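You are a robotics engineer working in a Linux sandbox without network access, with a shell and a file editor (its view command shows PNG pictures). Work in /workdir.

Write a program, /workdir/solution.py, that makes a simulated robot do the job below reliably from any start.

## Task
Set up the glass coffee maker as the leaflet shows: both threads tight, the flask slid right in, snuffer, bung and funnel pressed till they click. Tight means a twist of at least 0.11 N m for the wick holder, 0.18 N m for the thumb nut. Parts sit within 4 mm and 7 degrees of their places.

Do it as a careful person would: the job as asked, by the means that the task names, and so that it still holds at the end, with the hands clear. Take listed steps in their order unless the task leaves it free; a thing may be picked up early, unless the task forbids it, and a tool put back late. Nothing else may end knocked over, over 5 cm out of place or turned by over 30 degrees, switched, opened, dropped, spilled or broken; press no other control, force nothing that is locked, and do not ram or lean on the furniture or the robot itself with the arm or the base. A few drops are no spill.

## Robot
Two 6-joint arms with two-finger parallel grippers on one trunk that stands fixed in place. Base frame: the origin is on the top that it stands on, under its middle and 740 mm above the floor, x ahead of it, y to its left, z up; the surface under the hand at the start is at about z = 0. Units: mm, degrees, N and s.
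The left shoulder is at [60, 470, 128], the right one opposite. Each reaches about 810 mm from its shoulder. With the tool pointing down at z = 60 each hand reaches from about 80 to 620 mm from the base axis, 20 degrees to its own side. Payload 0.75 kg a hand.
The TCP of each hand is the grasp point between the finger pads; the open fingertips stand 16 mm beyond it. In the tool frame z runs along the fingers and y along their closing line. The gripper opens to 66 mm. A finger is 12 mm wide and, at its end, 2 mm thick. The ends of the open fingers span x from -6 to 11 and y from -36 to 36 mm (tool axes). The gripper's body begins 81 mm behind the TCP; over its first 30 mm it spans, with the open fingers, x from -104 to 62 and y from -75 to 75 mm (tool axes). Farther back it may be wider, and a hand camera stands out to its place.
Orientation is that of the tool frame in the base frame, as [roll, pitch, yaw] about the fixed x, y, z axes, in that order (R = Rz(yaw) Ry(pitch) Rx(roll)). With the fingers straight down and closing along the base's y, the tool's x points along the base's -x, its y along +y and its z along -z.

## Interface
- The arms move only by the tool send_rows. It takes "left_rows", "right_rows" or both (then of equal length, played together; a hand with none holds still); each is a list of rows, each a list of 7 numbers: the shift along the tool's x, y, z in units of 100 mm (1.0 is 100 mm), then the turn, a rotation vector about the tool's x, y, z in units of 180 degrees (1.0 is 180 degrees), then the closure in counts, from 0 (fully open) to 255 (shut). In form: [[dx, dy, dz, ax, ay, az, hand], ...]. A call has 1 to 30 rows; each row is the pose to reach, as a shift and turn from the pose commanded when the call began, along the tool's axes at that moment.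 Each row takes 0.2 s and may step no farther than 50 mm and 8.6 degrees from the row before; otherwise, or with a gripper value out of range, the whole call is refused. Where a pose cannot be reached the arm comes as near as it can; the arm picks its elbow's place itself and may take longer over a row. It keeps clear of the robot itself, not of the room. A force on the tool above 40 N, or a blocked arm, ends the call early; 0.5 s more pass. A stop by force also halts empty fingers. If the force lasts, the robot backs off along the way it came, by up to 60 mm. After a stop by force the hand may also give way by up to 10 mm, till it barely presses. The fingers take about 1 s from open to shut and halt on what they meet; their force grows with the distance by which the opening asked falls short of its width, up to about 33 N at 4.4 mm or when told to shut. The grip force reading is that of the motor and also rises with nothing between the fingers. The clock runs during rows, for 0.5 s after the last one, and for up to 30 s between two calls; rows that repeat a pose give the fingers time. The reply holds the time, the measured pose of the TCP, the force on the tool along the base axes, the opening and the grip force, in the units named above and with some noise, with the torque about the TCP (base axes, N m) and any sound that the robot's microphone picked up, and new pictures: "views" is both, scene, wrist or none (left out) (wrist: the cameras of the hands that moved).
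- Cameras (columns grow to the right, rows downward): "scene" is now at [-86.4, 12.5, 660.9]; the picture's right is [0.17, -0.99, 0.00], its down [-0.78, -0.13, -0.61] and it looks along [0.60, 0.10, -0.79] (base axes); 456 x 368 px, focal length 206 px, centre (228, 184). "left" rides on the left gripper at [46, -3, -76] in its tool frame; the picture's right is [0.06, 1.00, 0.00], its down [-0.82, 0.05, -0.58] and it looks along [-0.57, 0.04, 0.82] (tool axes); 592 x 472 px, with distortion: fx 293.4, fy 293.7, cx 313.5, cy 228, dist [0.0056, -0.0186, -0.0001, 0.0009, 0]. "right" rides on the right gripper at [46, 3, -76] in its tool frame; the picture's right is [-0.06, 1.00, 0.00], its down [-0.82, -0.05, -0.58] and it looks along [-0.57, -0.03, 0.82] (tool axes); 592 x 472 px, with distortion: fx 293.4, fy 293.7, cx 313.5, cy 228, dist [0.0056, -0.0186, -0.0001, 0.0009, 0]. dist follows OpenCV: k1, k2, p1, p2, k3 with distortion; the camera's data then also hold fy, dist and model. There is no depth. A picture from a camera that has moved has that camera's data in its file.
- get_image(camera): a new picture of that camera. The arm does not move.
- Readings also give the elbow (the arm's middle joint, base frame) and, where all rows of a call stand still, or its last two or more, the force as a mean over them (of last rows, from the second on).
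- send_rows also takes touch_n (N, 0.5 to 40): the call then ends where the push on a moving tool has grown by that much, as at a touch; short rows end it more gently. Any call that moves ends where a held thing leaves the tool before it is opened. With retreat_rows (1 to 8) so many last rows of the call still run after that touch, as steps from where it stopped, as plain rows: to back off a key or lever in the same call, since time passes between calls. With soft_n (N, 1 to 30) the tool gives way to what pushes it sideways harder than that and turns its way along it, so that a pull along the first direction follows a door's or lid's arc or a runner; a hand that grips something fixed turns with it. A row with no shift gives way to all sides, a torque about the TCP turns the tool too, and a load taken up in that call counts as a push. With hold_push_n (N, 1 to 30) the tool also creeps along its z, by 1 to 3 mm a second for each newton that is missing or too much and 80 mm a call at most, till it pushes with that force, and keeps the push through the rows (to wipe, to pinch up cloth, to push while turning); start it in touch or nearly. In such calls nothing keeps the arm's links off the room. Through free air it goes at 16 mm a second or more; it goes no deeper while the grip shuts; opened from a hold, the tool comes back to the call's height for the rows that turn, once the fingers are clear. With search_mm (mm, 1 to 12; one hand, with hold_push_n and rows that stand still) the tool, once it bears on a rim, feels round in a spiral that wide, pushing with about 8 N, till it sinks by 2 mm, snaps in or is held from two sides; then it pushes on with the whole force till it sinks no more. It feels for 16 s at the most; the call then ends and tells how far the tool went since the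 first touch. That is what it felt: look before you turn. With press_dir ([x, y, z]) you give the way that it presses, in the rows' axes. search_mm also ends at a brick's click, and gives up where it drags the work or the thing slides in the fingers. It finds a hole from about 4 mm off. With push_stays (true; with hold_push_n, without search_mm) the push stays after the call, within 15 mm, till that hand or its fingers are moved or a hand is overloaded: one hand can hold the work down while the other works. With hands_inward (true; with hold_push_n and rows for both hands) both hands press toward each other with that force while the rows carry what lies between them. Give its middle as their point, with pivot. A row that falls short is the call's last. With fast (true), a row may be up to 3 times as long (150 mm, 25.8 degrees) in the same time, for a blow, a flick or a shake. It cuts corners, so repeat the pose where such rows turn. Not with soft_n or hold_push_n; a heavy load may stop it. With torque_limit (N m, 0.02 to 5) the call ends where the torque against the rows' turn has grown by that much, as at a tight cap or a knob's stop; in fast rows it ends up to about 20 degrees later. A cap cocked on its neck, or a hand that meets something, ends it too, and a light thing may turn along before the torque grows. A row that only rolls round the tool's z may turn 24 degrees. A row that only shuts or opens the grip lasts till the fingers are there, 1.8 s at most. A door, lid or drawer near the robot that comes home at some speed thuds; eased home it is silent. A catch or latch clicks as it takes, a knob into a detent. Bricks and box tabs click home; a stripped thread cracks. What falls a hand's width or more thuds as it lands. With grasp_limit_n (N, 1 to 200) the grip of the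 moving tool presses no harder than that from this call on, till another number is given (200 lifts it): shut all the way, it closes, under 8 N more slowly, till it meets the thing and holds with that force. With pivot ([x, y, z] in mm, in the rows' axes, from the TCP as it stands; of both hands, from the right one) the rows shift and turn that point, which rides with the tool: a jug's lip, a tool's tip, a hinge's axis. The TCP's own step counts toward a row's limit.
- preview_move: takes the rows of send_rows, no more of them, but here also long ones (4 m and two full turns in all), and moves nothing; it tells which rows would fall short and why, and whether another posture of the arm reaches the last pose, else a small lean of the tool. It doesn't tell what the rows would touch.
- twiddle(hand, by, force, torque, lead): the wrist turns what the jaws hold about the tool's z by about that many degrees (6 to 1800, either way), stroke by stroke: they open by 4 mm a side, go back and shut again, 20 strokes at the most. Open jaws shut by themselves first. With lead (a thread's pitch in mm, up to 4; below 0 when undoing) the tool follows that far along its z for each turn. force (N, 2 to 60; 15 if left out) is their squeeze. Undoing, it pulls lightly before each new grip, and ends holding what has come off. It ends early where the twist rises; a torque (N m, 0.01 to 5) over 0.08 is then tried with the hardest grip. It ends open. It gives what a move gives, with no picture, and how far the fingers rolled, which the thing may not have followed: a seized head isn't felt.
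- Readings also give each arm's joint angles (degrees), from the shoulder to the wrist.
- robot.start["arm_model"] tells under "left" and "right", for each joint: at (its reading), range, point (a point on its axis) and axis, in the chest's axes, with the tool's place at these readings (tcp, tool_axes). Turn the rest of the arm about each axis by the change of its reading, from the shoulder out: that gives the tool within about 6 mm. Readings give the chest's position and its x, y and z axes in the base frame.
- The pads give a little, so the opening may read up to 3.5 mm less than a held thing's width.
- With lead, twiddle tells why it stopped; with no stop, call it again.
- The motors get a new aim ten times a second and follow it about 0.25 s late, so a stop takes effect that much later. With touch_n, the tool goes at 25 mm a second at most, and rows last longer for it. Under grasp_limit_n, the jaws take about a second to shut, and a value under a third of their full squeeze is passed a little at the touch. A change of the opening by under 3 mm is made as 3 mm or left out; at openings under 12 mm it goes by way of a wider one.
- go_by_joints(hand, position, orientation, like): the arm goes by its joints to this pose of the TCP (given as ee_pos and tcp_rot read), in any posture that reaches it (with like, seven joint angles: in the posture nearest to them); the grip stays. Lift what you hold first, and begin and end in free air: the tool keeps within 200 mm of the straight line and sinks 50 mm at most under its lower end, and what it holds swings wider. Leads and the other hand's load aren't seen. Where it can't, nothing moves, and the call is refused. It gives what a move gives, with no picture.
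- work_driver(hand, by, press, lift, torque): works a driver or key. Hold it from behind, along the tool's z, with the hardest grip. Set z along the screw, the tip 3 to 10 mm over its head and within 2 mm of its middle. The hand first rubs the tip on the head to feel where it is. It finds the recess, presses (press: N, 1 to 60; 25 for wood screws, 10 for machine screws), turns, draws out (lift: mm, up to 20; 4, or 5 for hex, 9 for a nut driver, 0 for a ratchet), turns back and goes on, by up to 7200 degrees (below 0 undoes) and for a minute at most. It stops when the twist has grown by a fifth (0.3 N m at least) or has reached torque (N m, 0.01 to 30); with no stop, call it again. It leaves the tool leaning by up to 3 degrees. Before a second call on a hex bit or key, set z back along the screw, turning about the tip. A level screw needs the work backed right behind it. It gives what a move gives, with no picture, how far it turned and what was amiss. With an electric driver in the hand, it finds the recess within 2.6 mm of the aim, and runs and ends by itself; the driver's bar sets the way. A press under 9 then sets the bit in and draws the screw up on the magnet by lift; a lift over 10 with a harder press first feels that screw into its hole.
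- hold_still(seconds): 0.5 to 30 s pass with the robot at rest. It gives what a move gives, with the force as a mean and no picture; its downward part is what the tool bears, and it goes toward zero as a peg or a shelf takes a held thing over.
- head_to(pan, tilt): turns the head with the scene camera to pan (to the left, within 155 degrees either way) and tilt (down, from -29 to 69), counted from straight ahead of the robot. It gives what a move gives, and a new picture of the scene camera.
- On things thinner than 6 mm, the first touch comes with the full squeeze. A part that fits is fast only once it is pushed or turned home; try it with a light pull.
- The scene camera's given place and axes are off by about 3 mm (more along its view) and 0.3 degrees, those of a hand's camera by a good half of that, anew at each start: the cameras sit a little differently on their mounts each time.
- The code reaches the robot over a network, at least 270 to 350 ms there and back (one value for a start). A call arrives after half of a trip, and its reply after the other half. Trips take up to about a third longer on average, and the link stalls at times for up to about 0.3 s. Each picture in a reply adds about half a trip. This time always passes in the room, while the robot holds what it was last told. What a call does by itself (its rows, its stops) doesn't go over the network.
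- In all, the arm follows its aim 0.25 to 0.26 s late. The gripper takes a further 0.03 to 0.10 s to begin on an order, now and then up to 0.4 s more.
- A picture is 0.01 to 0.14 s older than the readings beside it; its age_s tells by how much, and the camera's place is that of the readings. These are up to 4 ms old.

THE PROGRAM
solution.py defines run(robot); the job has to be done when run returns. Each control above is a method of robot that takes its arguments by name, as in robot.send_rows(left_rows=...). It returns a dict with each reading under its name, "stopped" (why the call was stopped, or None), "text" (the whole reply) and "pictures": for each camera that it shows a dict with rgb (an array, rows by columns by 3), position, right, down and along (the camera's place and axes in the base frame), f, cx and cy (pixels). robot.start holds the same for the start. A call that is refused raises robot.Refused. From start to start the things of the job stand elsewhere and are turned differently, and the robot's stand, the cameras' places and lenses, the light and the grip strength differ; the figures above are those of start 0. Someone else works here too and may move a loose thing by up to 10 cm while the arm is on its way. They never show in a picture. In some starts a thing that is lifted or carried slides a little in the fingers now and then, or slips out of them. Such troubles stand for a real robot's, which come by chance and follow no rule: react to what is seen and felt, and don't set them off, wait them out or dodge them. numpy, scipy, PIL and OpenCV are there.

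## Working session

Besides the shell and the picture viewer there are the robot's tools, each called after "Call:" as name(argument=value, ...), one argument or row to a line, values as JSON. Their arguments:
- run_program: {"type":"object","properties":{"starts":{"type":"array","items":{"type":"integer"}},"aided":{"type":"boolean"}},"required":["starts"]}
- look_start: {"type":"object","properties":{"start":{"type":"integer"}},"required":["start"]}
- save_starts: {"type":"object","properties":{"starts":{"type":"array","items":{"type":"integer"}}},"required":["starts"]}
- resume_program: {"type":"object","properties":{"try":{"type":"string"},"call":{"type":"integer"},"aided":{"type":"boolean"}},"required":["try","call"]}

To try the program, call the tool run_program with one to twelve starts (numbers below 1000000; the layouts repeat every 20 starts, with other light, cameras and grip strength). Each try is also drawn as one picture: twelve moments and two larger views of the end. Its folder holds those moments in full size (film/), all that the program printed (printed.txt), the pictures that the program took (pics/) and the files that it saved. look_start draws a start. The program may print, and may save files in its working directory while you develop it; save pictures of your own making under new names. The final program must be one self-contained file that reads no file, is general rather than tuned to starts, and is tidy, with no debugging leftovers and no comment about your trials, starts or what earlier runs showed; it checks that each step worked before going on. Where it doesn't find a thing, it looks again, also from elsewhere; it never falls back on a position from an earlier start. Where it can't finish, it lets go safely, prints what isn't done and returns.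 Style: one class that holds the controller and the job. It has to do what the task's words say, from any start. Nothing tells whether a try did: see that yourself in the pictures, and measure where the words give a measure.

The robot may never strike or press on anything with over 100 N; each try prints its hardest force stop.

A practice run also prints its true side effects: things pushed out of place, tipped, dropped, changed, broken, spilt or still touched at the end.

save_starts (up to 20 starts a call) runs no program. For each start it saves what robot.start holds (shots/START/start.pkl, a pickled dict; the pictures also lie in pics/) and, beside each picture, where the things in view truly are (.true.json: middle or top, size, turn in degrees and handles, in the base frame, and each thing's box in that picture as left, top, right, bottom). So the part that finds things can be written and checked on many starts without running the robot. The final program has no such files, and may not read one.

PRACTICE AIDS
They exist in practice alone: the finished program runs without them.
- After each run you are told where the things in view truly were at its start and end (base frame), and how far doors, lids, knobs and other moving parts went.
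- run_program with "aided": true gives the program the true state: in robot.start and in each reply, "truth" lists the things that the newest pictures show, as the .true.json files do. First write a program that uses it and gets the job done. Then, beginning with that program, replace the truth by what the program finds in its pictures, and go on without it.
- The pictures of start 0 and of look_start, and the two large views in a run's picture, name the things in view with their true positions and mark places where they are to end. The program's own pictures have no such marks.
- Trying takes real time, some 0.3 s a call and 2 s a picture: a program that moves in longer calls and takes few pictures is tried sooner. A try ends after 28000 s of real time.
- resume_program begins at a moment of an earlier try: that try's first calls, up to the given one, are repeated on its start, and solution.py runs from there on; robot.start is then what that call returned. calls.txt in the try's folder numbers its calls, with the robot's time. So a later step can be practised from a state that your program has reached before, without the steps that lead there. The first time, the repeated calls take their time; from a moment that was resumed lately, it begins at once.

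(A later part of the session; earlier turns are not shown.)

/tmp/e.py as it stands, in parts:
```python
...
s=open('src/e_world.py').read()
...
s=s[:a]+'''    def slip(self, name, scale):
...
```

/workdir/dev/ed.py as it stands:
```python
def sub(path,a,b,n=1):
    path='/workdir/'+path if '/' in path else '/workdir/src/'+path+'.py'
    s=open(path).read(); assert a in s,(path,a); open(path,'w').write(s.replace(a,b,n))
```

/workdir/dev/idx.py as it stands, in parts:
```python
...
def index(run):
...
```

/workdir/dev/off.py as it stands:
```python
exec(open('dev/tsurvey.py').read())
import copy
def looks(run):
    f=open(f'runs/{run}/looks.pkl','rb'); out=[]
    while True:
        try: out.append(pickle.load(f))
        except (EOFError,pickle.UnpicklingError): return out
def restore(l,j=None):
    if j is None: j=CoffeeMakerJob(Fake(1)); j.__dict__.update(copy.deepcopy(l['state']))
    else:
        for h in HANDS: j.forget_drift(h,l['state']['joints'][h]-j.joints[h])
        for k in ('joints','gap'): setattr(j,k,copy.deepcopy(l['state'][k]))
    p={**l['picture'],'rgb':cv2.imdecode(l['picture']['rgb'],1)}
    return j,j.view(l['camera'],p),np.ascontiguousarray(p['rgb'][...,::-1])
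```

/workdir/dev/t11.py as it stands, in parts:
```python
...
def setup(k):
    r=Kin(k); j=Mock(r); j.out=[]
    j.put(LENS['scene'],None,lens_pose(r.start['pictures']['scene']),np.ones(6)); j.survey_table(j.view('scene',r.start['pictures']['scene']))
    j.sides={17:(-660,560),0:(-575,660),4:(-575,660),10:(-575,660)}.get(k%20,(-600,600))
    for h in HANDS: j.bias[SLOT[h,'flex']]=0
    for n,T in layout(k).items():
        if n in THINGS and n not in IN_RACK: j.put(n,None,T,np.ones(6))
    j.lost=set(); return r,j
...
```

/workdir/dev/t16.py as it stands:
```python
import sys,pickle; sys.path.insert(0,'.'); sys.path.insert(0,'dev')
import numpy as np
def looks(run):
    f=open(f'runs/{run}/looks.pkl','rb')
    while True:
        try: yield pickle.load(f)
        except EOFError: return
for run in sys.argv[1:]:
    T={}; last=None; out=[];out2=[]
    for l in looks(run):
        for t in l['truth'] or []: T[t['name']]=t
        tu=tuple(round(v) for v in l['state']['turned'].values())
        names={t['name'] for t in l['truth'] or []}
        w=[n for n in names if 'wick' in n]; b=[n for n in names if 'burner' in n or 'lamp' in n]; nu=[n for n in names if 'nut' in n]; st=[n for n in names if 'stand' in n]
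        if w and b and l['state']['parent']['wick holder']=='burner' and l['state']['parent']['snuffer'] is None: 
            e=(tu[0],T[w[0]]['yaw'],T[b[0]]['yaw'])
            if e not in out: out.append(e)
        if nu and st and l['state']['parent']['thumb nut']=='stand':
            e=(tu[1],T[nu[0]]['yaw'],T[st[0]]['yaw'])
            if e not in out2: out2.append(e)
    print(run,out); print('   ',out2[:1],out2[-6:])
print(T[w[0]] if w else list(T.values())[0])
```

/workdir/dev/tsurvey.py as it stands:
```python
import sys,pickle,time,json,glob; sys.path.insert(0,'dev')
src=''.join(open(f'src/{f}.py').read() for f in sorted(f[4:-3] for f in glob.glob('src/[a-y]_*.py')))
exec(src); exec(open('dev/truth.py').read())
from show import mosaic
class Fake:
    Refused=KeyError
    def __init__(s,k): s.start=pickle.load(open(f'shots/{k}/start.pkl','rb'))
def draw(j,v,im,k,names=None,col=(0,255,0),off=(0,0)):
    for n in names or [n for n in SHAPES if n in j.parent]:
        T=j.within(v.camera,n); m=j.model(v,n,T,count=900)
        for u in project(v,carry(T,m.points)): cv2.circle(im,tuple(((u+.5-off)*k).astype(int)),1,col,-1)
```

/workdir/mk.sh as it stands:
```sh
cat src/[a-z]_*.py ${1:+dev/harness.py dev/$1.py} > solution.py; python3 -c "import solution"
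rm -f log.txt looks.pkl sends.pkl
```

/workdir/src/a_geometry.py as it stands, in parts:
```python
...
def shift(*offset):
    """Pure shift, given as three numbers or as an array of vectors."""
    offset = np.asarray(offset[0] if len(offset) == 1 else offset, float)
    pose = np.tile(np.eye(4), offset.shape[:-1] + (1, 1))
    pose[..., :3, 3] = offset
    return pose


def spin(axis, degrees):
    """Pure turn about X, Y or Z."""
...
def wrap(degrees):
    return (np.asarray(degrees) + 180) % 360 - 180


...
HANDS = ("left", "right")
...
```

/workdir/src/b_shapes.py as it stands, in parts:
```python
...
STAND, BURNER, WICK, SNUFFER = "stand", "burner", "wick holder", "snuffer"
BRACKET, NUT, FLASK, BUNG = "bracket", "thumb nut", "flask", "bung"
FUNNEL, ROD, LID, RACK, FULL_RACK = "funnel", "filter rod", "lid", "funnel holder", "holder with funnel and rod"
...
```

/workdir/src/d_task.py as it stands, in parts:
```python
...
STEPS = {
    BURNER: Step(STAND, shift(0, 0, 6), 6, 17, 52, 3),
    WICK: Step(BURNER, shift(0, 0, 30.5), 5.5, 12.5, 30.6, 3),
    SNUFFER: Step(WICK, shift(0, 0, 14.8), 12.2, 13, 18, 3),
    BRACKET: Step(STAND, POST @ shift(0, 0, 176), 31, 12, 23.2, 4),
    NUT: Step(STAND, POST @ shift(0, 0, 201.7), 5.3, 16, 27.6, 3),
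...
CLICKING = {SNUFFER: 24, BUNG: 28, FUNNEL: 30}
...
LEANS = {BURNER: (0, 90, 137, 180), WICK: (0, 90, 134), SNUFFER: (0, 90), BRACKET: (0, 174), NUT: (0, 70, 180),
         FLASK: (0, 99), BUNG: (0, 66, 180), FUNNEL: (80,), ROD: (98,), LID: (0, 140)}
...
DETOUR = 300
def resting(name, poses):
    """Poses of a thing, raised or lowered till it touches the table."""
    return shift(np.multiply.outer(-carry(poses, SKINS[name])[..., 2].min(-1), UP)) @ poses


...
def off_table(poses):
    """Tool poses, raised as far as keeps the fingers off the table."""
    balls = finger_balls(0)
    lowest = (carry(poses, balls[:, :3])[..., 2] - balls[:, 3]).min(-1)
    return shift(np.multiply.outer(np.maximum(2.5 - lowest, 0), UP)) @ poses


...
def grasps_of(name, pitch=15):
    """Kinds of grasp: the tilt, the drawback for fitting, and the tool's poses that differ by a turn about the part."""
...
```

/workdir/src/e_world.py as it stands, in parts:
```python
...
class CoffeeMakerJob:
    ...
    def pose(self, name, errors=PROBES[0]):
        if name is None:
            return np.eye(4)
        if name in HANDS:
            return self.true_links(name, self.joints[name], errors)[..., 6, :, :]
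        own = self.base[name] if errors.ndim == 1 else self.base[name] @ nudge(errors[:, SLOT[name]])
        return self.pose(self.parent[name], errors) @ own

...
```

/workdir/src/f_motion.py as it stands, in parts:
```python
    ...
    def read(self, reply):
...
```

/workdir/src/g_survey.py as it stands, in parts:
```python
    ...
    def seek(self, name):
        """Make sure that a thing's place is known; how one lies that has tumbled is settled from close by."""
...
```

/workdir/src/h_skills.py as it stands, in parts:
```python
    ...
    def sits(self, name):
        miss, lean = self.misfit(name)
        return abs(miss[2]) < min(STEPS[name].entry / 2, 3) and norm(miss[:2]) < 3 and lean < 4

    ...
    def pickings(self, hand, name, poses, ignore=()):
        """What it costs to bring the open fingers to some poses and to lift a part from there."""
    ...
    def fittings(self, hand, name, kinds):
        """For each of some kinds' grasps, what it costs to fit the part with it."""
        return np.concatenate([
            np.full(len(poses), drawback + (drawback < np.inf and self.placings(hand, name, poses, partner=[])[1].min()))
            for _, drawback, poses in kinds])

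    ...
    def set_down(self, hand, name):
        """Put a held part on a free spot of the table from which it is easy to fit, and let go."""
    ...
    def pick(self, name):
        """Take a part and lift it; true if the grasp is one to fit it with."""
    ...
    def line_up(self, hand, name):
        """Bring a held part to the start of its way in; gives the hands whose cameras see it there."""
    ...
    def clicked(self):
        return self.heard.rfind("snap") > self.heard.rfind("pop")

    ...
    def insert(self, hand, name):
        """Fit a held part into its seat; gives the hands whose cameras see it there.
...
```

```bash
cd /workdir && python3 - <<'E'
import sys; sys.path.insert(0,'dev')
from ed import sub
sub('a_geometry','from contextlib import suppress','from contextlib import contextmanager, suppress')
sub('h_skills','''    def go_over(self, name):''','''    @contextmanager
    def foreseeing(self, name):
        """For a while, take the parts that come before one to be in their places."""
        now, earlier = (self.parent, self.base), list(STEPS)[:list(STEPS).index(name)]
        self.parent = self.parent | {part: STEPS[part].base for part in earlier}
        self.base = self.base | {part: STEPS[part].seat for part in earlier}
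        try:
            yield
        finally:
            self.parent, self.base = now

    def go_over(self, name):''')
E
sh mk.sh m1; cat > dev/t44.py <<'E'
import sys; A=sys.argv[1:]; sys.argv=sys.argv[:1]
exec(open('dev/t11.py').read().split("if __name__")[0])
for k in map(int,A):
    r,j=setup(k); out=[]
    for n in STEPS:
        kinds=grasps_of(n); poses=off_table(j.pose(n)@np.vstack([k.poses for k in kinds]))
        now=min(j.pickings(h,n,poses).min() for h in HANDS)
        with j.foreseeing(n):
            p={h:j.pickings(h,n,poses) for h in HANDS}; f={h:j.fittings(h,n,kinds) for h in HANDS}
        out.append(f"{n[:4]} {now:.0f}/{min(p[h].min() for h in HANDS):.0f}/{min((p[h]+f[h]).min() for h in HANDS):.0f}")
    print(k,' '.join(out),flush=True)
E
(python3 dev/t44.py 0 1 2 3 4 5 6 7 8 9 > /tmp/a.txt & python3 dev/t44.py 10 11 12 13 14 15 16 17 18 19 > /tmp/b.txt; wait; cat /tmp/a.txt /tmp/b.txt)
```

```text
0 burn 16/16/inf wick 21/18/inf snuf 11/11/inf brac 14/14/43 thum 8/8/21 flas 16/16/38 bung 9/inf/inf funn 13/13/30 filt 6/6/32 lid 6/6/20
1 burn 16/16/45 wick 12/12/27 snuf 11/11/34 brac 14/14/33 thum 9/9/26 flas 16/16/35 bung 5/5/23 funn 13/13/20 filt 7/7/24 lid 6/6/16
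2 burn 16/16/46 wick 12/12/27 snuf 11/11/34 brac 17/17/inf thum 8/8/12 flas 16/16/35 bung 5/5/23 funn 13/13/19 filt 6/6/23 lid 6/6/16
3 burn 16/16/45 wick 12/12/27 snuf 11/11/34 brac 14/14/33 thum 8/8/12 flas 16/16/38 bung 5/5/24 funn 13/13/24 filt 7/6/27 lid 6/6/18
4 burn 16/16/inf wick 13/13/49 snuf 11/11/inf brac 14/14/38 thum 8/8/19 flas 16/16/36 bung 6/7/29 funn 13/13/22 filt 6/6/27 lid 6/6/18
5 burn 16/16/48 wick 12/12/27 snuf 11/11/35 brac 14/14/42 thum 8/8/13 flas 16/16/35 bung 5/5/22 funn 13/13/17 filt 6/6/21 lid 6/6/13
6 burn 16/16/45 wick 12/12/27 snuf 11/11/34 brac 16/16/33 thum 8/8/12 flas 16/16/38 bung 5/5/22 funn 13/13/25 filt 10/6/27 lid 6/6/18
7 burn 16/16/46 wick 12/12/27 snuf 11/11/34 brac 17/17/inf thum 8/8/12 flas 16/16/38 bung 5/5/22 funn 13/13/18 filt 7/7/21 lid 6/6/13
8 burn 16/16/45 wick 12/12/27 snuf 11/11/34 brac 14/14/34 thum 8/8/12 flas 16/16/38 bung 5/5/24 funn 13/13/26 filt 8/8/28 lid 6/6/18
9 burn 16/16/46 wick 12/12/27 snuf 11/11/34 brac 14/14/33 thum 8/8/19 flas 16/16/35 bung 5/5/23 funn 13/13/19 filt 7/7/24 lid 6/6/16
10 burn 16/16/51 wick 28/28/55 snuf 11/11/40 brac 14/14/48 thum 8/8/19 flas 16/16/43 bung inf/7/38 funn 13/13/32 filt 6/6/31 lid 6/6/20
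11 burn 16/16/45 wick 12/12/27 snuf 11/11/34 brac 14/14/33 thum 8/8/12 flas 16/16/35 bung 5/5/23 funn 13/13/18 filt 7/7/23 lid 6/6/16
12 burn 16/16/46 wick 12/12/27 snuf 11/11/34 brac 14/14/34 thum 8/8/12 flas 16/16/37 bung 5/5/24 funn 13/13/23 filt 6/6/26 lid 6/6/18
13 burn 16/16/46 wick 12/12/27 snuf 11/11/34 brac 14/14/33 thum 18/18/39 flas 16/16/35 bung 5/5/22 funn 13/13/16 filt 9/9/22 lid 6/6/13
14 burn 16/16/47 wick 12/12/27 snuf 11/11/34 brac 14/14/35 thum 8/8/12 flas 16/16/35 bung 5/5/23 funn 13/13/18 filt 6/6/23 lid 6/6/16
15 burn 16/16/46 wick 12/12/27 snuf 11/11/34 brac 52/52/74 thum 8/8/12 flas 16/16/35 bung 5/5/22 funn 13/13/33 filt 7/7/31 lid 6/6/19
16 burn 16/16/45 wick 12/12/27 snuf 11/11/34 brac 15/15/33 thum 8/8/12 flas 16/16/36 bung 5/5/23 funn 13/13/22 filt 10/10/30 lid 6/6/17
17 burn 16/16/45 wick 12/12/27 snuf 11/11/34 brac 14/14/34 thum 8/8/18 flas 16/16/35 bung 5/5/23 funn 13/13/18 filt 6/6/21 lid 6/6/17
18 burn 16/16/45 wick 12/12/27 snuf 11/11/34 brac 14/14/34 thum 8/8/14 flas 16/16/35 bung 5/5/23 funn 13/13/21 filt 7/7/23 lid 6/6/16
19 burn 16/16/45 wick 12/12/27 snuf 11/11/34 brac 15/15/33 thum 8/8/24 flas 16/16/36 bung 5/5/24 funn 13/13/22 filt 7/7/26 lid 6/6/18
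```

```bash
cd /workdir && python3 - <<'E'
import sys; sys.path.insert(0,'dev')
from ed import sub
sub('h_skills','''        fittings = {side: self.fittings(side, name, grasps_of(name)) for side in HANDS}
        for spot, row in zip(spots, costs):
            if row.min() < np.inf:
                rest = shift(spot) @ turns[row.argmin()] @ resting(name, spin(Y, LEANS[name][0])) @ square
                row += min(DETOUR, *(np.min(self.pickings(side, name, off_table(rest @ grasps[cost < np.inf]), [name])
                                            + cost[cost < np.inf], initial=np.inf) for side, cost in fittings.items()))
''','''        with self.foreseeing(name):
            fittings = {side: self.fittings(side, name, grasps_of(name)) for side in HANDS}
            for spot, row in zip(spots, costs):
                rest = shift(spot) @ turns[row.argmin()] @ resting(name, spin(Y, LEANS[name][0])) @ square
                row += min(DETOUR, *(np.min(self.pickings(side, name, off_table(rest @ grasps[cost < np.inf]), [name])
                                            + cost[cost < np.inf], initial=np.inf) if row.min() < np.inf else 0
                                     for side, cost in fittings.items()))
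''')
sub('h_skills','''    def fetch(self, name):''','''    def bring_near(self, name):
        """Move a part that the growing coffee maker would put out of reach, while it can still be taken."""
        self.seek(name)
        if self.parent[name] not in HANDS:
            poses = off_table(self.pose(name) @ np.vstack([kind.poses for kind in grasps_of(name)]))
            now = min(self.pickings(hand, name, poses).min() for hand in HANDS)
            with self.foreseeing(name):
                if any(self.pickings(hand, name, poses).min() <= now + 40 for hand in HANDS):
                    return
            self.pick(name)
        self.set_down(self.parent[name], name)

    def fetch(self, name):''')
sub('h_skills','''            steps += [(self.install, name)] + [(self.screw''','''            steps += [(self.bring_near, later) for later in (NUT, BUNG, LID) if name == BRACKET]
            steps += [(self.install, name)] + [(self.screw''')
sub('h_skills','''    def clicked(self):
        return self.heard.rfind("snap") > self.heard.rfind("pop")

''','')
sub('h_skills','''            if self.clicked():
                break''','''            if self.heard.count("snap") - self.heard.count("pop") > list(CLICKING).index(name):
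                break  # one that had popped out beneath it has clicked anew as well''')
sub('h_skills','''cameras, self.heard = self.line_up(hand, name), ""''','''cameras = self.line_up(hand, name)''')
sub('h_skills','''        cameras = self.insert(hand, name)
''','''        since = len(self.heard)
        cameras = self.insert(hand, name)
''')
sub('h_skills','''        if not (self.clicked() if name in CLICKING else name in seen and self.sits(name)):''','''        clicked = self.heard.rfind("snap", since) > self.heard.rfind("pop")
        if not (clicked if name in CLICKING else name in seen and self.sits(name)):''')
E
sh mk.sh m1; python3 dev/t16.py 051_start5 051_start7 051_start0 051_start14 | cut -c1-420; grep -n "twist" runs/051_start5/log.txt | tail -12; grep "stand  *ok" runs/051_start5/log.txt | wc -l
```

```text
051_start5 [(0, 93.0, -98.0), (140, -49.0, -100.0), (280, 174.0, -101.0), (420, 39.0, -102.0), (560, -94.0, -103.0), (656, 175.0, -116.0)]
    [(0, 157.0, 77.0)] [(1125, 111.0, 73.0), (1350, -114.0, 73.0), (1575, 20.0, 73.0), (1800, 155.0, 72.0), (2025, -70.0, 72.0), (2193, 122.0, 62.0)]
051_start7 [(0, 72.0, 44.0), (35, 37.0, 43.0), (70, 2.0, 43.0), (105, -32.0, 43.0), (140, -68.0, 42.0), (175, -100.0, 42.0), (210, -136.0, 42.0), (245, -167.0, 42.0), (280, 156.0, 41.0), (315, 127.0, 41.0), (350, 92.0, 41.0), (385, 58.0, 41.0), (420, 22.0, 40.0), (455, -9.0, 40.0), (490, -50.0, 37.0), (600, -56.0, 37.0), (635, -96.0, 36.0), (667, -125.0, 32.0)]
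    [(0, 75.0, 95.0)] [(1125, 29.0, 95.0), (1350, 164.0, 93.0), (1575, -62.0, 93.0), (1800, 73.0, 93.0), (2025, -153.0, 93.0), (2185, 47.0, 90.0)]
051_start0 [(0, -179.0, 82.0), (30, 149.0, 81.0), (60, 120.0, 81.0), (90, 90.0, 81.0), (120, 60.0, 80.0), (150, 30.0, 80.0), (180, -5.0, 80.0), (210, -33.0, 81.0), (240, -62.0, 80.0), (270, -96.0, 81.0), (300, -124.0, 81.0), (330, -154.0, 81.0), (360, 174.0, 82.0), (600, 169.0, 83.0), (630, 143.0, 83.0), (660, 112.0, 82.0), (690, 81.0, 81.0), (720, 55.0, 78.0)]
    [(0, -140.0, 80.0)] [(1925, 82.0, 79.0), (1980, 27.0, 78.0), (2035, -29.0, 78.0), (2090, -84.0, 78.0), (2145, -139.0, 78.0), (2178, -165.0, 78.0)]
051_start14 [(0, 80.0, 24.0), (125, -44.0, 23.0), (250, -169.0, 22.0), (375, 66.0, 21.0), (500, -58.0, 20.0), (625, 177.0, 19.0), (727, 77.0, 14.0)]
    [(0, 98.0, 69.0)] [(1125, 49.0, 68.0), (1350, -176.0, 68.0), (1575, -40.0, 68.0), (1800, 95.0, 68.0), (2025, -130.0, 68.0), (2193, 62.0, 66.0)]
{'name': 'wick holder', 'centre': [221.0, 14.0, 46.0], 'size': [31.0, 31.0, 27.0], 'yaw': 74.0, 'tilt': 0, 'foot_top_z': [32.0, 59.0]}
991:      twist 0.054 656 2078
993:      twist 0.121 656 2091
995:      twist 0.036 656 2104
997:      twist 0.089 656 2117
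999:      twist 0.041 656 2130
1001:      twist 0.101 656 2144
1003:      twist 0.142 656 2157
1005:      twist 0.164 656 2168
1007:      twist 0.176 656 2178
1009:      twist 0.346 656 2187
1011:      twist 0.357 656 2190
1013:      twist 0.472 656 2193
102
```

```bash
cd /workdir && W=150 ./lg 051_start0 176 378 "lost|stand|filter|lid|thumb|snuffer|bung|flask|funnel|bracket|burner|misfit" | grep -E "stroke|twist|~|wick holder|grip" | sed -E 's/screw\///' | cut -c1-135 | (head -22; echo ...; tail -62)
```

```text
 wick holder ok n259 fit0.61 ev20 chi0 d106 mv[-0.1 0.1 0.1 0.8 0.4 -0. ] err[ 6.4 3.5 -0.1] tilt 0.6/0
 wick holder ok n61 fit0.75 ev10 chi0 d191 mv[-0.2 -0.1 0.2 -0.4 -0.2 -0.1] err[6.5 3.2 0.1] tilt 0.4/0
178 t451 install/grip l n1 p[454.4 69.2 57.4] F[-0.8 1.1 -0.4] T[-0.03 0. 0.02] g41.8
 wick holder ok n286 fit0.67 ev33 chi0 d139 mv[-0.1 -0.1 -0.2 0. 0.2 -0. ] err[ 6.3 3. -0. ] tilt 0.5/0
 wick holder ok n189 fit0.71 ev29 chi1 d190 mv[-1.2 -0.2 0.1 -0.4 -0.8 0. ] err[ 6.1 2.7 -0.2] tilt 0.2/0
=== screw wick holder call 182 t466 wall 644 cpu 132
 wick holder ok n289 fit0.64 ev37 chi1 d140 mv[ 0.2 0.1 -0.9 -0.2 -0.1 -0. ] err[ 5.9 2.9 -0.1] tilt 0.3/0
 twist 0.038 0 0
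 twist 0.051 0 0
 twist 0.051 0 0
 twist 0.018 0 0
 twist 0.011 0 0
 wick holder ok n341 fit0.69 ev35 chi0 d109 mv[ 0.1 0. -0.1 -0.1 0.3 0. ] err[ 5.9 3.2 -0.1] tilt 0.3/0
196 t494 shut_on/grip l n1 p[456.7 68.2 55.7] F[-0.4 1. 1.4] T[0.04 0.06 0.08] g29.9
197 t496 stroke/press l n4 p[456.4 68.6 54. ] F[ 6. -6.3 20.4] T[-0.03 0.06 0.04] g29.9
198 t498 stroke/swing l n6 p[456.4 68.7 51.9] F[ 3.5 -4.8 21.2] T[-0.04 0.06 0.08] g29.2
 twist 0.079 30 0
200 t500 grip l n1 p[456.4 68.3 52. ] F[ 4. -3.7 0.7] T[ 0.02 0.05 -0.01] g41.5
 wick holder ok n340 fit0.67 ev35 chi1 d106 mv[-0. 0.4 -0.5 0. 0.3 0.1] err[ 6.1 3. -0.2] tilt 0.3/0
207 t512 shut_on/grip l n1 p[454.8 69.5 52.7] F[ 3.3 -3. -0.2] T[-0.02 -0.01 0.01] g29.9
208 t514 stroke/press l n4 p[455.4 69.5 51.3] F[ 3.3 -5. 17.8] T[0.01 0.02 0.01] g29.6
209 t517 stroke/swing l n6 p[455.4 69.5 51.2] F[ 6. -7.6 7.9] T[-0.13 -0.12 0.05] g29.6
...
299 t677 shut_on/grip l n1 p[454.1 68.8 53.5] F[ 6.3 -5.7 -0.5] T[ 0.03 -0.02 0.07] g29.9
300 t679 stroke/press l n4 p[454.6 68.7 52.3] F[ 0.5 0. 17.8] T[-0.15 -0.07 -0.02] g29.9
301 t682 stroke/swing l n6 p[454.6 68.8 51.5] F[-5. 2.7 18. ] T[-0.06 0.01 0.05] g29.9
 twist 0.051 330 0
303 t685 grip l n1 p[455. 68.2 51.2] F[ 4.6 -5. 0.4] T[-0.01 0.03 -0.02] g41.8
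 wick holder ok n340 fit0.68 ev35 chi0 d107 mv[-0. -0. -0.2 -0.2 0.1 -0. ] err[5.5 3.5 0.3] tilt 0.3/0
307 t693 shut_on/grip l n1 p[454.3 68.1 57.6] F[ 1.1 -0.6 0.4] T[0.06 0.03 0.03] g29.9
308 t695 stroke/press l n4 p[454.8 68.1 56.1] F[ 4. -3.7 20.1] T[-0.03 -0.01 -0.01] g29.9
309 t697 stroke/swing l n6 p[454.1 68.7 54.7] F[ 4.4 -5.1 8.2] T[-0.11 -0.12 0.02] g29.6
 twist 0.026 360 0
311 t700 grip l n1 p[454.9 68.7 55. ] F[ 1.8 -1.6 0.6] T[ 0.03 0.07 -0.02] g41.8
 wick holder ok n340 fit0.65 ev36 chi0 d111 mv[ 0.1 0. -0.3 -0.2 0.1 -0. ] err[5.8 3.4 0.1] tilt 0.3/0
318 t712 shut_on/grip l n1 p[454.1 70.5 49.4] F[ 7.4 -6.6 0.2] T[-0.01 -0.03 -0.01] g29.9
319 t714 stroke/press l n4 p[455.6 70.1 47. ] F[ 4.4 -4.8 17.3] T[-0.06 0.07 0. ] g29.6
320 t715 stroke/swing l n6 p[455.8 69.8 47. ] F[ 4.8 -4.3 5.1] T[ 0.16 0.24 -0.08] g29.6 
 ~ stopped in row 3 (left hand): the torque grew by the amount asked; the commanded pose is now the measured one
322 t718 grip l n1 p[455.8 69.9 47.2] F[ 1. -0.4 -0.5] T[-0.08 -0.03 -0.04] g41.5
 wick holder ok n340 fit0.65 ev35 chi6 d101 mv[-0.1 0. 1. 0.2 0.4 0.1] err[ 6.5 3.7 -1.2] tilt 0.3/0
329 t730 shut_on/grip l n1 p[456.1 70.3 52.4] F[-5.8 5.9 0.7] T[-0.06 -0.04 0.01] g29.9
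330 t731 stroke/press l n4 p[456.1 70.4 49.7] F[ 4.2 -4.6 20.8] T[ 0.01 0.03 -0.01] g29.9
331 t733 stroke/swing l n3 p[456.4 70.1 49.2] F[-6. 4.7 18.7] T[-0.04 -0.06 0.07] g29.9
 twist 0.073 613 0
332 t734 stroke/swing l n3 p[456.6 69.8 48.5] F[-4.5 3.7 19. ] T[-0.07 0.02 0.1 ] g29.9
 twist 0.101 625 0
333 t735 stroke/swing l n2 p[456.5 69.8 47.1] F[-3.9 3.6 17.9] T[-0.07 0.07 0.06] g29.6
 twist 0.059 630 0
335 t738 grip l n1 p[456.9 69.1 47.2] F[-2.8 3.5 -1.1] T[-0.02 -0.02 0.02] g41.5
 wick holder ok n341 fit0.65 ev34 chi4 d108 mv[-0.1 -0. 1.1 -0.1 0.2 -0. ] err[ 6.2 3.9 -1.4] tilt 0.3/0
342 t751 shut_on/grip l n1 p[455.8 70.2 50.3] F[-6. 5.6 0.6] T[-0.02 0. 0.02] g29.9
343 t753 stroke/press l n4 p[456.1 70.1 49.7] F[-0.4 0. 19.9] T[-0.09 -0.01 0.03] g29.9
344 t754 stroke/swing l n3 p[456.1 70. 48.4] F[-2.5 3.2 19.3] T[-0.02 0.11 0.09] g29.9
 twist 0.087 641 0
345 t756 stroke/swing l n3 p[456.4 69.8 48.1] F[-0.6 1. 20.9] T[0.06 0.15 0.06] g29.9
 twist 0.053 651 0
346 t757 stroke/swing l n3 p[456.6 69.5 48. ] F[ 0.5 0.6 20.6] T[0.04 0.15 0.1 ] g29.9
 twist 0.094 660 0
348 t760 grip l n1 p[458.6 66. 47.7] F[ 4. -5.1 3. ] T[ 0.01 0. -0.03] g41.5
 wick holder ok n341 fit0.68 ev35 chi5 d104 mv[-0. -0.2 1. -0. 0.3 -0. ] err[ 6.5 3.6 -0.5] tilt 0.3/0
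355 t773 shut_on/grip l n1 p[455.8 68.1 50.5] F[ 6.1 -6.3 0.2] T[0.05 0.01 0.03] g29.6
356 t774 stroke/press l n4 p[455.8 68.5 48. ] F[ 3.6 -5.2 20.4] T[0. 0.04 0.01] g29.6
357 t776 stroke/swing l n3 p[455.8 68.6 47.5] F[ 3.4 -3.3 12.9] T[-0.12 -0.02 0.09] g29.2
 twist 0.094 670 0
358 t777 stroke/swing l n3 p[455.5 68.8 47.5] F[ 6.3 -6.6 12. ] T[-0.01 0.03 0.06] g29.2
 twist 0.059 679 0
359 t779 stroke/swing l n3 p[455.1 69.1 47.3] F[ 4.7 -5.2 13.4] T[0. 0.09 0.1 ] g29.2
 twist 0.097 689 0
360 t780 stroke/swing l n2 p[454.9 69.2 47.3] F[-1.6 0.6 9.4] T[-0.11 -0.06 0.05] g29.2
 twist 0.055 690 0
362 t783 grip l n1 p[454.8 69.4 47.5] F[ 2.4 -0.4 0.3] T[ 0. -0.01 -0.05] g41.5
 wick holder ok n339 fit0.67 ev36 chi4 d112 mv[-0. 0. 0.9 -0.1 0.1 0. ] err[ 6.2 3.7 -0.7] tilt 0.3/0
369 t796 shut_on/grip l n1 p[455. 69.8 49.8] F[ 2.9 -1.6 -0.2] T[0.04 0.01 0. ] g29.6
370 t798 stroke/press l n4 p[455.6 70. 49.1] F[-2. 1.3 18.8] T[-0.12 -0.05 -0.02] g29.6
371 t799 stroke/swing l n3 p[455.6 70.2 47.1] F[ 4.1 -4.7 21.7] T[0.13 0.22 0.12] g29.6
 twist 0.109 701 0
372 t801 stroke/swing l n3 p[455.8 70. 47. ] F[-1.4 -1. 19.4] T[0.01 0.1 0.12] g29.6
 twist 0.117 709 0
373 t802 stroke/swing l n3 p[455.7 69.9 46.9] F[ 3.2 -4.7 23. ] T[0.1 0.23 0.22] g29.6
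 twist 0.210 717 0
374 t804 stroke/swing l n2 p[455.5 69.7 47. ] F[-2.7 1.1 20.1] T[-0.07 0.15 0.23] g29.6
 twist 0.229 720 0
376 t806 grip l n1 p[456.9 68.1 49. ] F[ 3.5 -3.2 0.3] T[ 0.03 0.07 -0.01] g41.5
 wick holder ok n286 fit0.68 ev37 chi0 d140 mv[ 0. -0.2 1. 0.2 -0.3 -0. ] err[ 5.2 3.7 -0.1] tilt 0.2/0
```

```bash
cd /workdir && for s in "051_start5 100 168" "051_start7 255 300"; do W=150 ./lg $s "lost|stand|filter|lid|thumb|snuffer|bung|flask|funnel|bracket|burner|misfit" | grep -E "stroke|twist|~|wick holder|shut_on/grip" | sed -E 's/screw\///' | cut -c1-125 | tail -32; echo; done; cat > dev/t45.py <<'E'
"""true thread angles: wick against burner, nut against stand"""
exec(open('dev/off.py').read()); import glob
for run in sorted(sum([glob.glob(f'runs/{r}_start*') for r in sys.argv[1:]],[])):
    out=[]
    L=looks(run[5:])
    for n,b in ((WICK,BURNER),(NUT,STAND)):
        tot=None; seq=[]
        for l in L:
            d={TN.get(t['name']):t for t in l['truth'] or []}; s=l['state']
            if n in d and b in d and s['parent'][n]==b:
                a=d[b]['yaw']-d[n]['yaw']
                if tot is None: tot=0; p=a; pt=0
                else:
                    dt=s['turned'][n]-pt; step=(a-p); 
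                    if dt>236 or n==WICK and dt>100 and s['turned'][n]==600: dt=60
                    step=dt+wrap(step-dt); tot+=step; p=a; pt=s['turned'][n]
        out.append(f"{n[:4]} {tot} of {L[-1]['state']['turned'][n]:.0f} ({L[-1]['state']['tightness'][n]:.2f})")
    print(run[5:],' | '.join(out))
E
python3 dev/t45.py 049 050 051
```

```text
 wick holder ok n338 fit0.61 ev25 chi6 d109 mv[-0.2 0.8 -0.2 1. -0.7 -0.1] err[ 3.1 -0.2 0. ] tilt 0.4/0
149 t382 shut_on/grip r n1 p[196.8 42.6 54.9] F[-0.3 -0.4 0. ] T[-0.07 0.02 -0.04] g29.8
150 t384 stroke/press r n4 p[197. 42.7 50.4] F[ 0.1 -3.2 18.1] T[ 0.06 -0.13 0.01] g29.8
151 t388 stroke/swing r n7 p[196.7 43.8 47.5] F[ -3.1 -10.3 17.4] T[ 0.13 -0.09 0.11] g29.4
 twist 0.089 600 0
152 t389 stroke/swing r n3 p[196.8 43.8 47.5] F[ -2.6 -12.3 19.2] T[0.01 0.02 0.12] g29.4
 twist 0.124 610 0
153 t391 stroke/swing r n3 p[196.8 43.9 47.5] F[ -3.1 -12.1 20.2] T[0.03 0.07 0.16] g29.4
 twist 0.174 618 0
154 t392 stroke/swing r n2 p[196.9 43.9 47.5] F[ -3.6 -11.8 19.4] T[0.07 0.08 0.12] g29.4
 twist 0.137 623 0
155 t393 stroke/swing r n2 p[196.9 44. 47.5] F[ -4.1 -12.6 18.1] T[0.11 0.05 0.15] g29.4
 twist 0.164 627 0
156 t395 stroke/swing r n2 p[196.9 44.1 47.5] F[ -3.9 -13.2 19.3] T[0.17 0.02 0.13] g29.4
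 twist 0.143 630 0
157 t396 stroke/swing r n2 p[196.8 44.1 47.5] F[-0.9 -2.7 21.2] T[-0.07 0.23 0.15] g29.4
 twist 0.189 633 0
158 t397 stroke/swing r n2 p[196.9 43.9 47.4] F[-0.2 0.9 24. ] T[-0.19 0.17 0.17] g29.4
 twist 0.188 636 0
159 t398 stroke/swing r n2 p[196.9 43.7 47.5] F[ 0.5 4.1 13.4] T[-0.2 0.16 0.15] g29.4
 twist 0.163 639 0
160 t400 stroke/swing r n2 p[197. 43.7 47.5] F[-1. -0.3 10.8] T[-0.08 0.2 0.1 ] g29.4
 twist 0.127 642 0
161 t401 stroke/swing r n2 p[197. 43.8 47.5] F[ 0.6 0.3 12.2] T[-0.02 0.18 0.19] g29.4
 twist 0.218 646 0
162 t403 stroke/swing r n2 p[196.9 43.9 47.6] F[-0.4 1. 11.6] T[0.02 0.16 0.1 ] g29.4
 twist 0.127 649 0
163 t404 stroke/swing r n2 p[196.5 44. 47.6] F[-0.1 1.7 13.2] T[0. 0.13 0.18] g29.4
 twist 0.201 653 0
164 t405 stroke/swing r n2 p[196.3 43.9 47.6] F[-0.8 -0.6 12.5] T[0.14 0.15 0.17] g29.4
 twist 0.208 656 0
 wick holder ok n282 fit0.59 ev28 chi0 d140 mv[-0. 0.1 0. -0.2 0.6 0. ] err[2.9 0.1 0.6] tilt 0.2/0

259 t523 stroke/swing r n7 p[150.5 38.4 52.3] F[ 0.3 -2.8 17.1] T[-0.09 -0.01 0.06] g29.6
 twist 0.058 490 0
 wick holder ok n342 fit0.62 ev17 chi0 d104 mv[-0.1 -0. -0.1 -0. -0.1 0. ] err[2.5 1.6 0.3] tilt 0.2/0
268 t536 shut_on/grip r n1 p[149.9 36. 54.3] F[0.6 2.7 2. ] T[-0.09 -0.03 0.01] g29.9
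269 t538 stroke/press r n4 p[150. 35.9 51.8] F[ 1.2 3.3 19. ] T[-0.02 -0.01 -0.02] g29.9
270 t539 stroke/swing r n7 p[149.9 36. 50. ] F[0.7 1.3 1.1] T[-0.09 -0.02 -0.06] g29.6 
 ~ stopped in row 3 (right hand): the torque grew by the amount asked; the commanded pose is now the measured one
 wick holder ok n342 fit0.60 ev19 chi1 d99 mv[-0.1 0. 0.4 -0. -0.2 -0. ] err[ 2.1 0.8 -0.3] tilt 0.3/0
278 t550 shut_on/grip r n1 p[148.9 37.2 56. ] F[ 0.3 1.9 -0.8] T[-0.05 0.01 0.02] g29.9
279 t551 stroke/press r n4 p[149. 36.6 55.1] F[ 0.4 3.2 18.7] T[ 0. -0.04 0. ] g29.9
280 t553 stroke/swing r n3 p[149.1 36.6 53.1] F[ 1. 4.7 18.8] T[-0.01 0. 0.08] g29.9
 twist 0.080 612 0
281 t554 stroke/swing r n3 p[149.2 36.5 50.2] F[ 1.2 3.7 18.9] T[-0.04 -0.03 0.1 ] g29.6
 twist 0.098 623 0
282 t556 stroke/swing r n3 p[149.7 36.6 49.7] F[ 0.2 0.4 22.3] T[-0.05 -0.02 0.17] g29.6
 twist 0.168 633 0
283 t557 stroke/swing r n2 p[149.8 36.6 49.6] F[-0.2 -0.8 22.6] T[ 0.09 -0.06 0.12] g29.6
 twist 0.121 635 0
 wick holder ok n337 fit0.59 ev18 chi1 d101 mv[-0.1 -0.1 0.2 -0.4 -0.1 0.1] err[ 2.5 1.3 -0.5] tilt 0.3/0
290 t567 shut_on/grip r n1 p[149.8 37.6 55.6] F[ 0.9 2.3 -0.4] T[-0.04 -0.03 0. ] g29.9
291 t568 stroke/press r n4 p[150.1 37. 52.5] F[ 1. 6.3 19.3] T[ 0. -0.07 -0.03] g29.9
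292 t570 stroke/swing r n2 p[149.9 36.7 51.6] F[ 1.3 3.7 18.7] T[-0.03 -0.06 0.05] g29.9
 twist 0.048 641 0
293 t571 stroke/swing r n3 p[149.9 36.8 49.7] F[-0.1 0.3 17.3] T[-0.02 0.04 0.15] g29.9
 twist 0.150 652 0
294 t573 stroke/swing r n3 p[150. 36.8 49.6] F[-0.1 -2.8 18.5] T[-0.01 0.08 0.19] g29.9
 twist 0.192 660 0
295 t574 stroke/swing r n2 p[150. 36.9 49.6] F[-0.2 -2.4 19.3] T[-0.02 0.09 0.22] g29.9
 twist 0.222 664 0
296 t575 stroke/swing r n2 p[150. 36.9 49.6] F[-0.5 -4.2 18. ] T[ 0.06 -0.08 0.28] g29.9
 twist 0.279 667 0
 wick holder ok n312 fit0.67 ev35 chi1 d130 mv[ 0.3 0.3 0.1 0.2 -0.6 -0.1] err[ 1.5 -0.1 -0.4] tilt 0.5/0

049_start1 wick 720.0 of 761 (0.21) | thum 2179.0 of 2183 (0.33)
049_start11 wick 650.0 of 678 (0.17) | thum 2181.0 of 2183 (0.32)
049_start12 wick 712.0 of 734 (0.20) | thum None of 0 (0.00)
049_start14 wick 720.0 of 734 (0.21) | thum 0.0 of 0 (0.00)
049_start16 wick 666.0 of 698 (0.17) | thum 2179.0 of 2180 (0.34)
049_start17 wick 713.0 of 744 (0.18) | thum 2178.0 of 2181 (0.31)
049_start18 wick 700.0 of 719 (0.18) | thum 2180.0 of 2182 (0.34)
049_start19 wick 712.0 of 750 (0.18) | thum 2178.0 of 2185 (0.30)
049_start5 wick 711.0 of 726 (0.19) | thum 2181.0 of 2186 (0.30)
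049_start6 wick 718.0 of 732 (0.16) | thum 2180.0 of 2181 (0.34)
049_start8 wick 713.0 of 745 (0.18) | thum 2184.0 of 2180 (0.36)
049_start9 wick 711.0 of 728 (0.17) | thum 2197.0 of 2207 (0.35)Traceback (most recent call last):
  File "/workdir/dev/t45.py", line 17, in <module>
    out.append(f"{n[:4]} {tot} of {L[-1]['state']['turned'][n]:.0f} ({L[-1]['state']['tightness'][n]:.2f})")
                                   ~^^^^
IndexError: list index out of range
```

```bash
cd /workdir && sed -i 's/    L=looks(run\[5:\])/    L=looks(run[5:])\n    if not L: continue/' dev/t45.py && python3 dev/t45.py 050 051; for s in 051_start1 051_start6 051_start14 049_start11 049_start16; do echo $s; grep -A1 -E "screw/stroke/swing" runs/$s/log.txt | grep -E -B1 "twist [0-9.-]+ [67][0-9][0-9] 0$" | grep -v "^--" | paste - - | sed -E 's/screw\/stroke\/swing//; s/ +/ /g' | cut -c1-130 | tail -9; done
```

```text
050_start10 wick 686.0 of 704 (0.16) | thum 2184.0 of 2201 (0.36)
050_start12 wick 500.0 of 662 (0.16) | thum 2192.0 of 2196 (0.31)
050_start13 wick 360.0 of 666 (0.17) | thum 2183.0 of 2176 (0.30)
050_start14 wick 720.0 of 744 (0.18) | thum 2182.0 of 2188 (0.35)
050_start15 wick 720.0 of 732 (0.17) | thum 2193.0 of 2199 (0.34)
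050_start16 wick 714.0 of 747 (0.17) | thum 2192.0 of 2201 (0.30)
050_start17 wick 720.0 of 747 (0.16) | thum 2193.0 of 2195 (0.32)
050_start2 wick 714.0 of 730 (0.19) | thum 2179.0 of 2181 (0.30)
050_start3 wick 686.0 of 700 (0.16) | thum 2178.0 of 2186 (0.33)
050_start4 wick 710.0 of 714 (0.16) | thum 2195.0 of 2195 (0.29)
050_start7 wick None of 0 (0.00) | thum None of 0 (0.00)
051_start0 wick 482.0 of 720 (0.17) | thum 2183.0 of 2178 (0.33)
051_start1 wick 660.0 of 697 (0.17) | thum 2180.0 of 2179 (0.32)
051_start11 wick 717.0 of 743 (0.16) | thum 2194.0 of 2195 (0.32)
051_start14 wick 713.0 of 727 (0.17) | thum 2193.0 of 2193 (0.33)
051_start18 wick 712.0 of 762 (0.17) | thum 2179.0 of 2175 (0.31)
051_start19 wick 679.0 of 708 (0.17) | thum 2182.0 of 2182 (0.32)
051_start3 wick 703.0 of 719 (0.17) | thum 2178.0 of 2187 (0.31)
051_start5 wick 621.0 of 656 (0.17) | thum 2180.0 of 2193 (0.37)
051_start6 wick 720.0 of 777 (0.17) | thum 2196.0 of 2197 (0.34)
051_start7 wick 546.0 of 667 (0.21) | thum 2183.0 of 2185 (0.34)
051_start8 wick 696.0 of 724 (0.17) | thum 2180.0 of 2191 (0.32)
051_start9 wick 674.0 of 692 (0.18) | thum 2181.0 of 2181 (0.34)
051_start1
153 t364 r n3 p[214.5 8.7 47.3] F[-2.6 -8.9 19. ] T[-0.08 -0.13 0.18] g29.4	 twist 0.156 654 0
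154 t366 r n3 p[214.7 8.6 47.8] F[ 2. 4.1 13.4] T[-0.22 -0.06 0.15] g29.4	 twist 0.113 663 0
155 t367 r n3 p[215. 8.7 48. ] F[ 0.7 2.8 13. ] T[-0.08 0. 0.15] g29.4	 twist 0.137 672 0
156 t369 r n3 p[215. 8.8 48.3] F[ 0.8 2. 13.8] T[0.05 0.11 0.19] g29.4	 twist 0.206 680 0
157 t370 r n2 p[215.1 8.6 48.6] F[-1.7 -1.2 10.7] T[0.09 0.05 0.18] g29.4	 twist 0.199 685 0
158 t371 r n2 p[215.3 8.6 48.7] F[-0.1 2.1 12.7] T[0. 0. 0.17] g29.4	 twist 0.170 688 0
159 t372 r n2 p[215.3 8.5 48.8] F[ 0.2 2.7 12.6] T[0.03 0.03 0.17] g29.4	 twist 0.177 691 0
160 t374 r n2 p[215.4 8.5 48.9] F[ 0.4 3. 13. ] T[-0.04 0.08 0.23] g29.4	 twist 0.224 694 0
161 t375 r n2 p[215.5 8.4 49. ] F[ 0.7 3.3 12.5] T[-0.1 0.12 0.24] g29.4	 twist 0.222 697 0
051_start6
167 t402 r n3 p[156.3 -62.5 50.6] F[-0.7 -3.3 16.6] T[-0.11 -0.05 0.14] g29.9	 twist 0.134 728 0
168 t404 r n3 p[156.6 -62.3 48.1] F[-0.7 -0.7 15.6] T[-0.04 0.01 0.15] g29.6	 twist 0.151 738 0
169 t405 r n3 p[156.9 -63.2 47.6] F[ 1.8 7.9 10. ] T[-0.04 0.02 0.1 ] g29.6	 twist 0.102 745 0
170 t406 r n2 p[157.1 -64.1 47.5] F[1. 3.6 9.3] T[0.09 0.01 0.23] g29.6	 twist 0.233 750 0
179 t424 r n2 p[155.8 -65. 49.1] F[ 0.5 -3.4 16.4] T[0.11 0.01 0.15] g29.9	 twist 0.139 754 0
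180 t425 r n2 p[155.8 -64.7 47. ] F[ 1.8 -4.3 15.5] T[ 0.11 -0.06 0.11] g29.9	 twist 0.095 759 0
181 t426 r n3 p[154.4 -64.2 46.9] F[ 1.1 -2.6 16.2] T[ 0.15 -0.03 0.19] g29.6	 twist 0.173 767 0
182 t428 r n2 p[154.4 -64. 46.9] F[ 2.2 -5.4 17.4] T[ 0.18 -0.03 0.23] g29.6	 twist 0.210 774 0
183 t429 r n2 p[154.4 -63.9 47. ] F[ 1.4 -5.1 17.3] T[ 0.18 -0.01 0.27] g29.6	 twist 0.251 777 0
051_start14
170 t370 r n3 p[219.7 13.2 54. ] F[-0.4 -2.6 17.8] T[-0.14 0. 0.07] g29.9	 twist 0.064 665 0
171 t372 r n3 p[219.8 13.4 54.1] F[-0.7 -3.7 18.9] T[-0.11 -0.06 0.11] g29.9	 twist 0.099 677 0
172 t373 r n3 p[219.8 13.5 54.1] F[-1.7 -4.1 18.9] T[-0.08 -0.09 0.13] g29.9	 twist 0.118 688 0
173 t375 r n3 p[219.6 13.1 54.1] F[ 2.4 6.9 11. ] T[-0.07 0.05 0.13] g29.9	 twist 0.128 697 0
174 t376 r n3 p[219.7 13.1 54.1] F[ 1.2 6.1 11.4] T[-0.01 0.01 0.11] g29.9	 twist 0.110 706 0
175 t378 r n3 p[219.7 13. 54.1] F[ 1.8 5.3 11.9] T[-0.04 -0.03 0.18] g29.9	 twist 0.175 715 0
176 t379 r n2 p[219.9 13. 54.2] F[ 0.5 4.7 11.3] T[ 0.03 -0.12 0.18] g29.9	 twist 0.179 721 0
177 t380 r n2 p[219.8 12.9 54.2] F[ 1. 3.6 10.3] T[ 0.08 -0.04 0.2 ] g29.9	 twist 0.206 724 0
178 t381 r n2 p[219.9 12.6 54.2] F[0.7 3.4 9.6] T[ 0.09 -0.11 0.22] g29.9	 twist 0.226 727 0
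049_start11
153 t343 r n3 p[159.7 -4.1 46.1] F[-0.4 0.9 21.8] T[-0.08 -0.04 0.14] g29.4	 twist 0.127 625 0
154 t345 r n3 p[159.7 -4.4 46.1] F[ 0.9 4.3 11.3] T[-0.13 -0.01 0.11] g29.4	 twist 0.097 636 0
155 t346 r n3 p[159.6 -4.5 46.1] F[ 0. 3.2 12.5] T[-0.1 -0.08 0.16] g29.4	 twist 0.136 646 0
156 t348 r n3 p[159.5 -4.7 46. ] F[-0.8 1.6 9.5] T[0. 0.01 0.17] g29.4	 twist 0.171 656 0
157 t349 r n3 p[159.4 -5. 46. ] F[ 0.2 2.6 12.4] T[ 0.1 -0.04 0.16] g29.4	 twist 0.169 663 0
158 t350 r n2 p[159.4 -4.8 46. ] F[-1.4 2.4 12.2] T[ 0.14 -0.04 0.2 ] g29.4	 twist 0.217 669 0
159 t352 r n2 p[159.4 -5. 45.9] F[ 0.1 3. 12.7] T[-0.09 0.07 0.23] g29.4	 twist 0.223 672 0
160 t353 r n2 p[159.3 -4.9 45.9] F[-0.4 2.7 13.2] T[0.13 0.09 0.17] g29.4	 twist 0.199 675 0
161 t354 r n2 p[159.3 -4.9 45.9] F[-0.2 1.5 12.6] T[0.13 0.15 0.2 ] g29.4	 twist 0.235 678 0
049_start16
160 t364 r n2 p[205.7 -18. 46.3] F[ 0.5 2.7 12.3] T[-0.04 0.02 0.15] g29.2	 twist 0.148 672 0
161 t365 r n2 p[205.7 -18.3 46.3] F[ 1.1 2.1 13. ] T[0.01 0.08 0.16] g29.2	 twist 0.173 675 0
162 t366 r n2 p[205.8 -18.2 46.3] F[-0.2 1.7 10.9] T[ 0.02 -0.01 0.13] g29.2	 twist 0.131 678 0
163 t368 r n2 p[205.7 -18.3 46.3] F[ 0.6 2.8 12.8] T[0.08 0.08 0.17] g29.2	 twist 0.192 683 0
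164 t369 r n2 p[205.6 -18.4 46.3] F[-0.3 2.4 11.6] T[0. 0.2 0.17] g29.2	 twist 0.195 686 0
165 t370 r n2 p[205.9 -18.4 46.3] F[-0.7 3.3 12.2] T[0.02 0.08 0.19] g29.2	 twist 0.202 689 0
166 t371 r n2 p[205.7 -18.4 46.3] F[-0.5 0.4 12.9] T[0.14 0.06 0.15] g29.2	 twist 0.178 692 0
167 t373 r n2 p[205.4 -18.3 46.3] F[ 0.6 3.6 12.4] T[0.16 0.14 0.14] g29.2	 twist 0.179 695 0
168 t374 r n2 p[205.5 -18.3 46.4] F[-1. 1.3 12. ] T[ 0.11 -0.02 0.21] g29.2	 twist 0.226 698 0
```

```bash
cd /workdir && ls runs | head -48 | tr '\n' ' '; grep -l -i "twist\|torque\|wick" runs/0[012]*/printed.txt | tr '\n' ' '; ls dev; python3 dev/t45.py 04[0-8] 03[5-9] 2>&1 | tail -30
```

```text
002_start1 003_start17 004_start1 005_start1 006_start1 007_start1 008_start1 009_start1 010_start1 011_start1 012_start1 013_start1 014_start1 015_start1 016_start1 017_start1 018_start1 019_start1 020_start1 021_start1 022_start1 023_start1 024_start1 025_start1 026_start1 027_start1 028_start1 029_start1 030_start1 031_start1 032_start1 033_start1 036_start1 036_start17 036_start20 036_start9 037_start1 037_start17 037_start20 037_start9 038_start1 038_start17 038_start9 039_start1 039_start17 039_start3 039_start5 039_start6 runs/003_start17/printed.txt runs/010_start1/printed.txt runs/012_start1/printed.txt runs/013_start1/printed.txt runs/014_start1/printed.txt runs/015_start1/printed.txt runs/016_start1/printed.txt runs/017_start1/printed.txt runs/018_start1/printed.txt runs/026_start1/printed.txt R.pkl
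an1.py
an2.py
an3.py
an4.py
an5.py
base0.py
bp.py
cal.pkl
cal0.py
cal1.py
ck.py
col.pkl
col.py
col2.py
dev
e1.py
e10.py
e11.py
e12.py
e13.py
e14.py
e15.py
e16.py
e2.py
e3.py
e4.py
e5.py
e6.py
e7.py
e8.py
e9.py
ed.py
fake.py
fo.py
fo1.py
harness.py
idx.py
kin.py
kin0.py
lay.py
m1.py
m2.py
m3.py
m4.py
mot0.py
off.py
ov.py
phys0.py
pics
plot.py
runs
sc.py
sc1.py
sc2.py
sc3.py
sc4.py
show.py
t1.py
t10.py
t11.py
t12.py
t13.py
t14.py
t15.py
t16.py
t17.py
t18.py
t19.py
t2.py
t20.py
t21.py
t22.py
t23.py
t24.py
t25.py
t26.py
t27.py
t28.py
t29.py
t3.py
t30.py
t31.py
t32.py
t33.py
t34.py
t35.py
t36.py
t37.py
t38.py
t39.py
t4.py
t40.py
t41.py
t42.py
t43.py
t44.py
t45.py
t5.py
t6.py
t7.py
t8.py
t9.py
truth.py
tsurvey.py
v.py
v2.py
vis0.py
zoom.py
Traceback (most recent call last):
  File "/workdir/dev/t45.py", line 11, in <module>
    if n in d and b in d and s['parent'][n]==b:
                             ~~~~~~~~~~~^^^
KeyError: 'wick holder'
```

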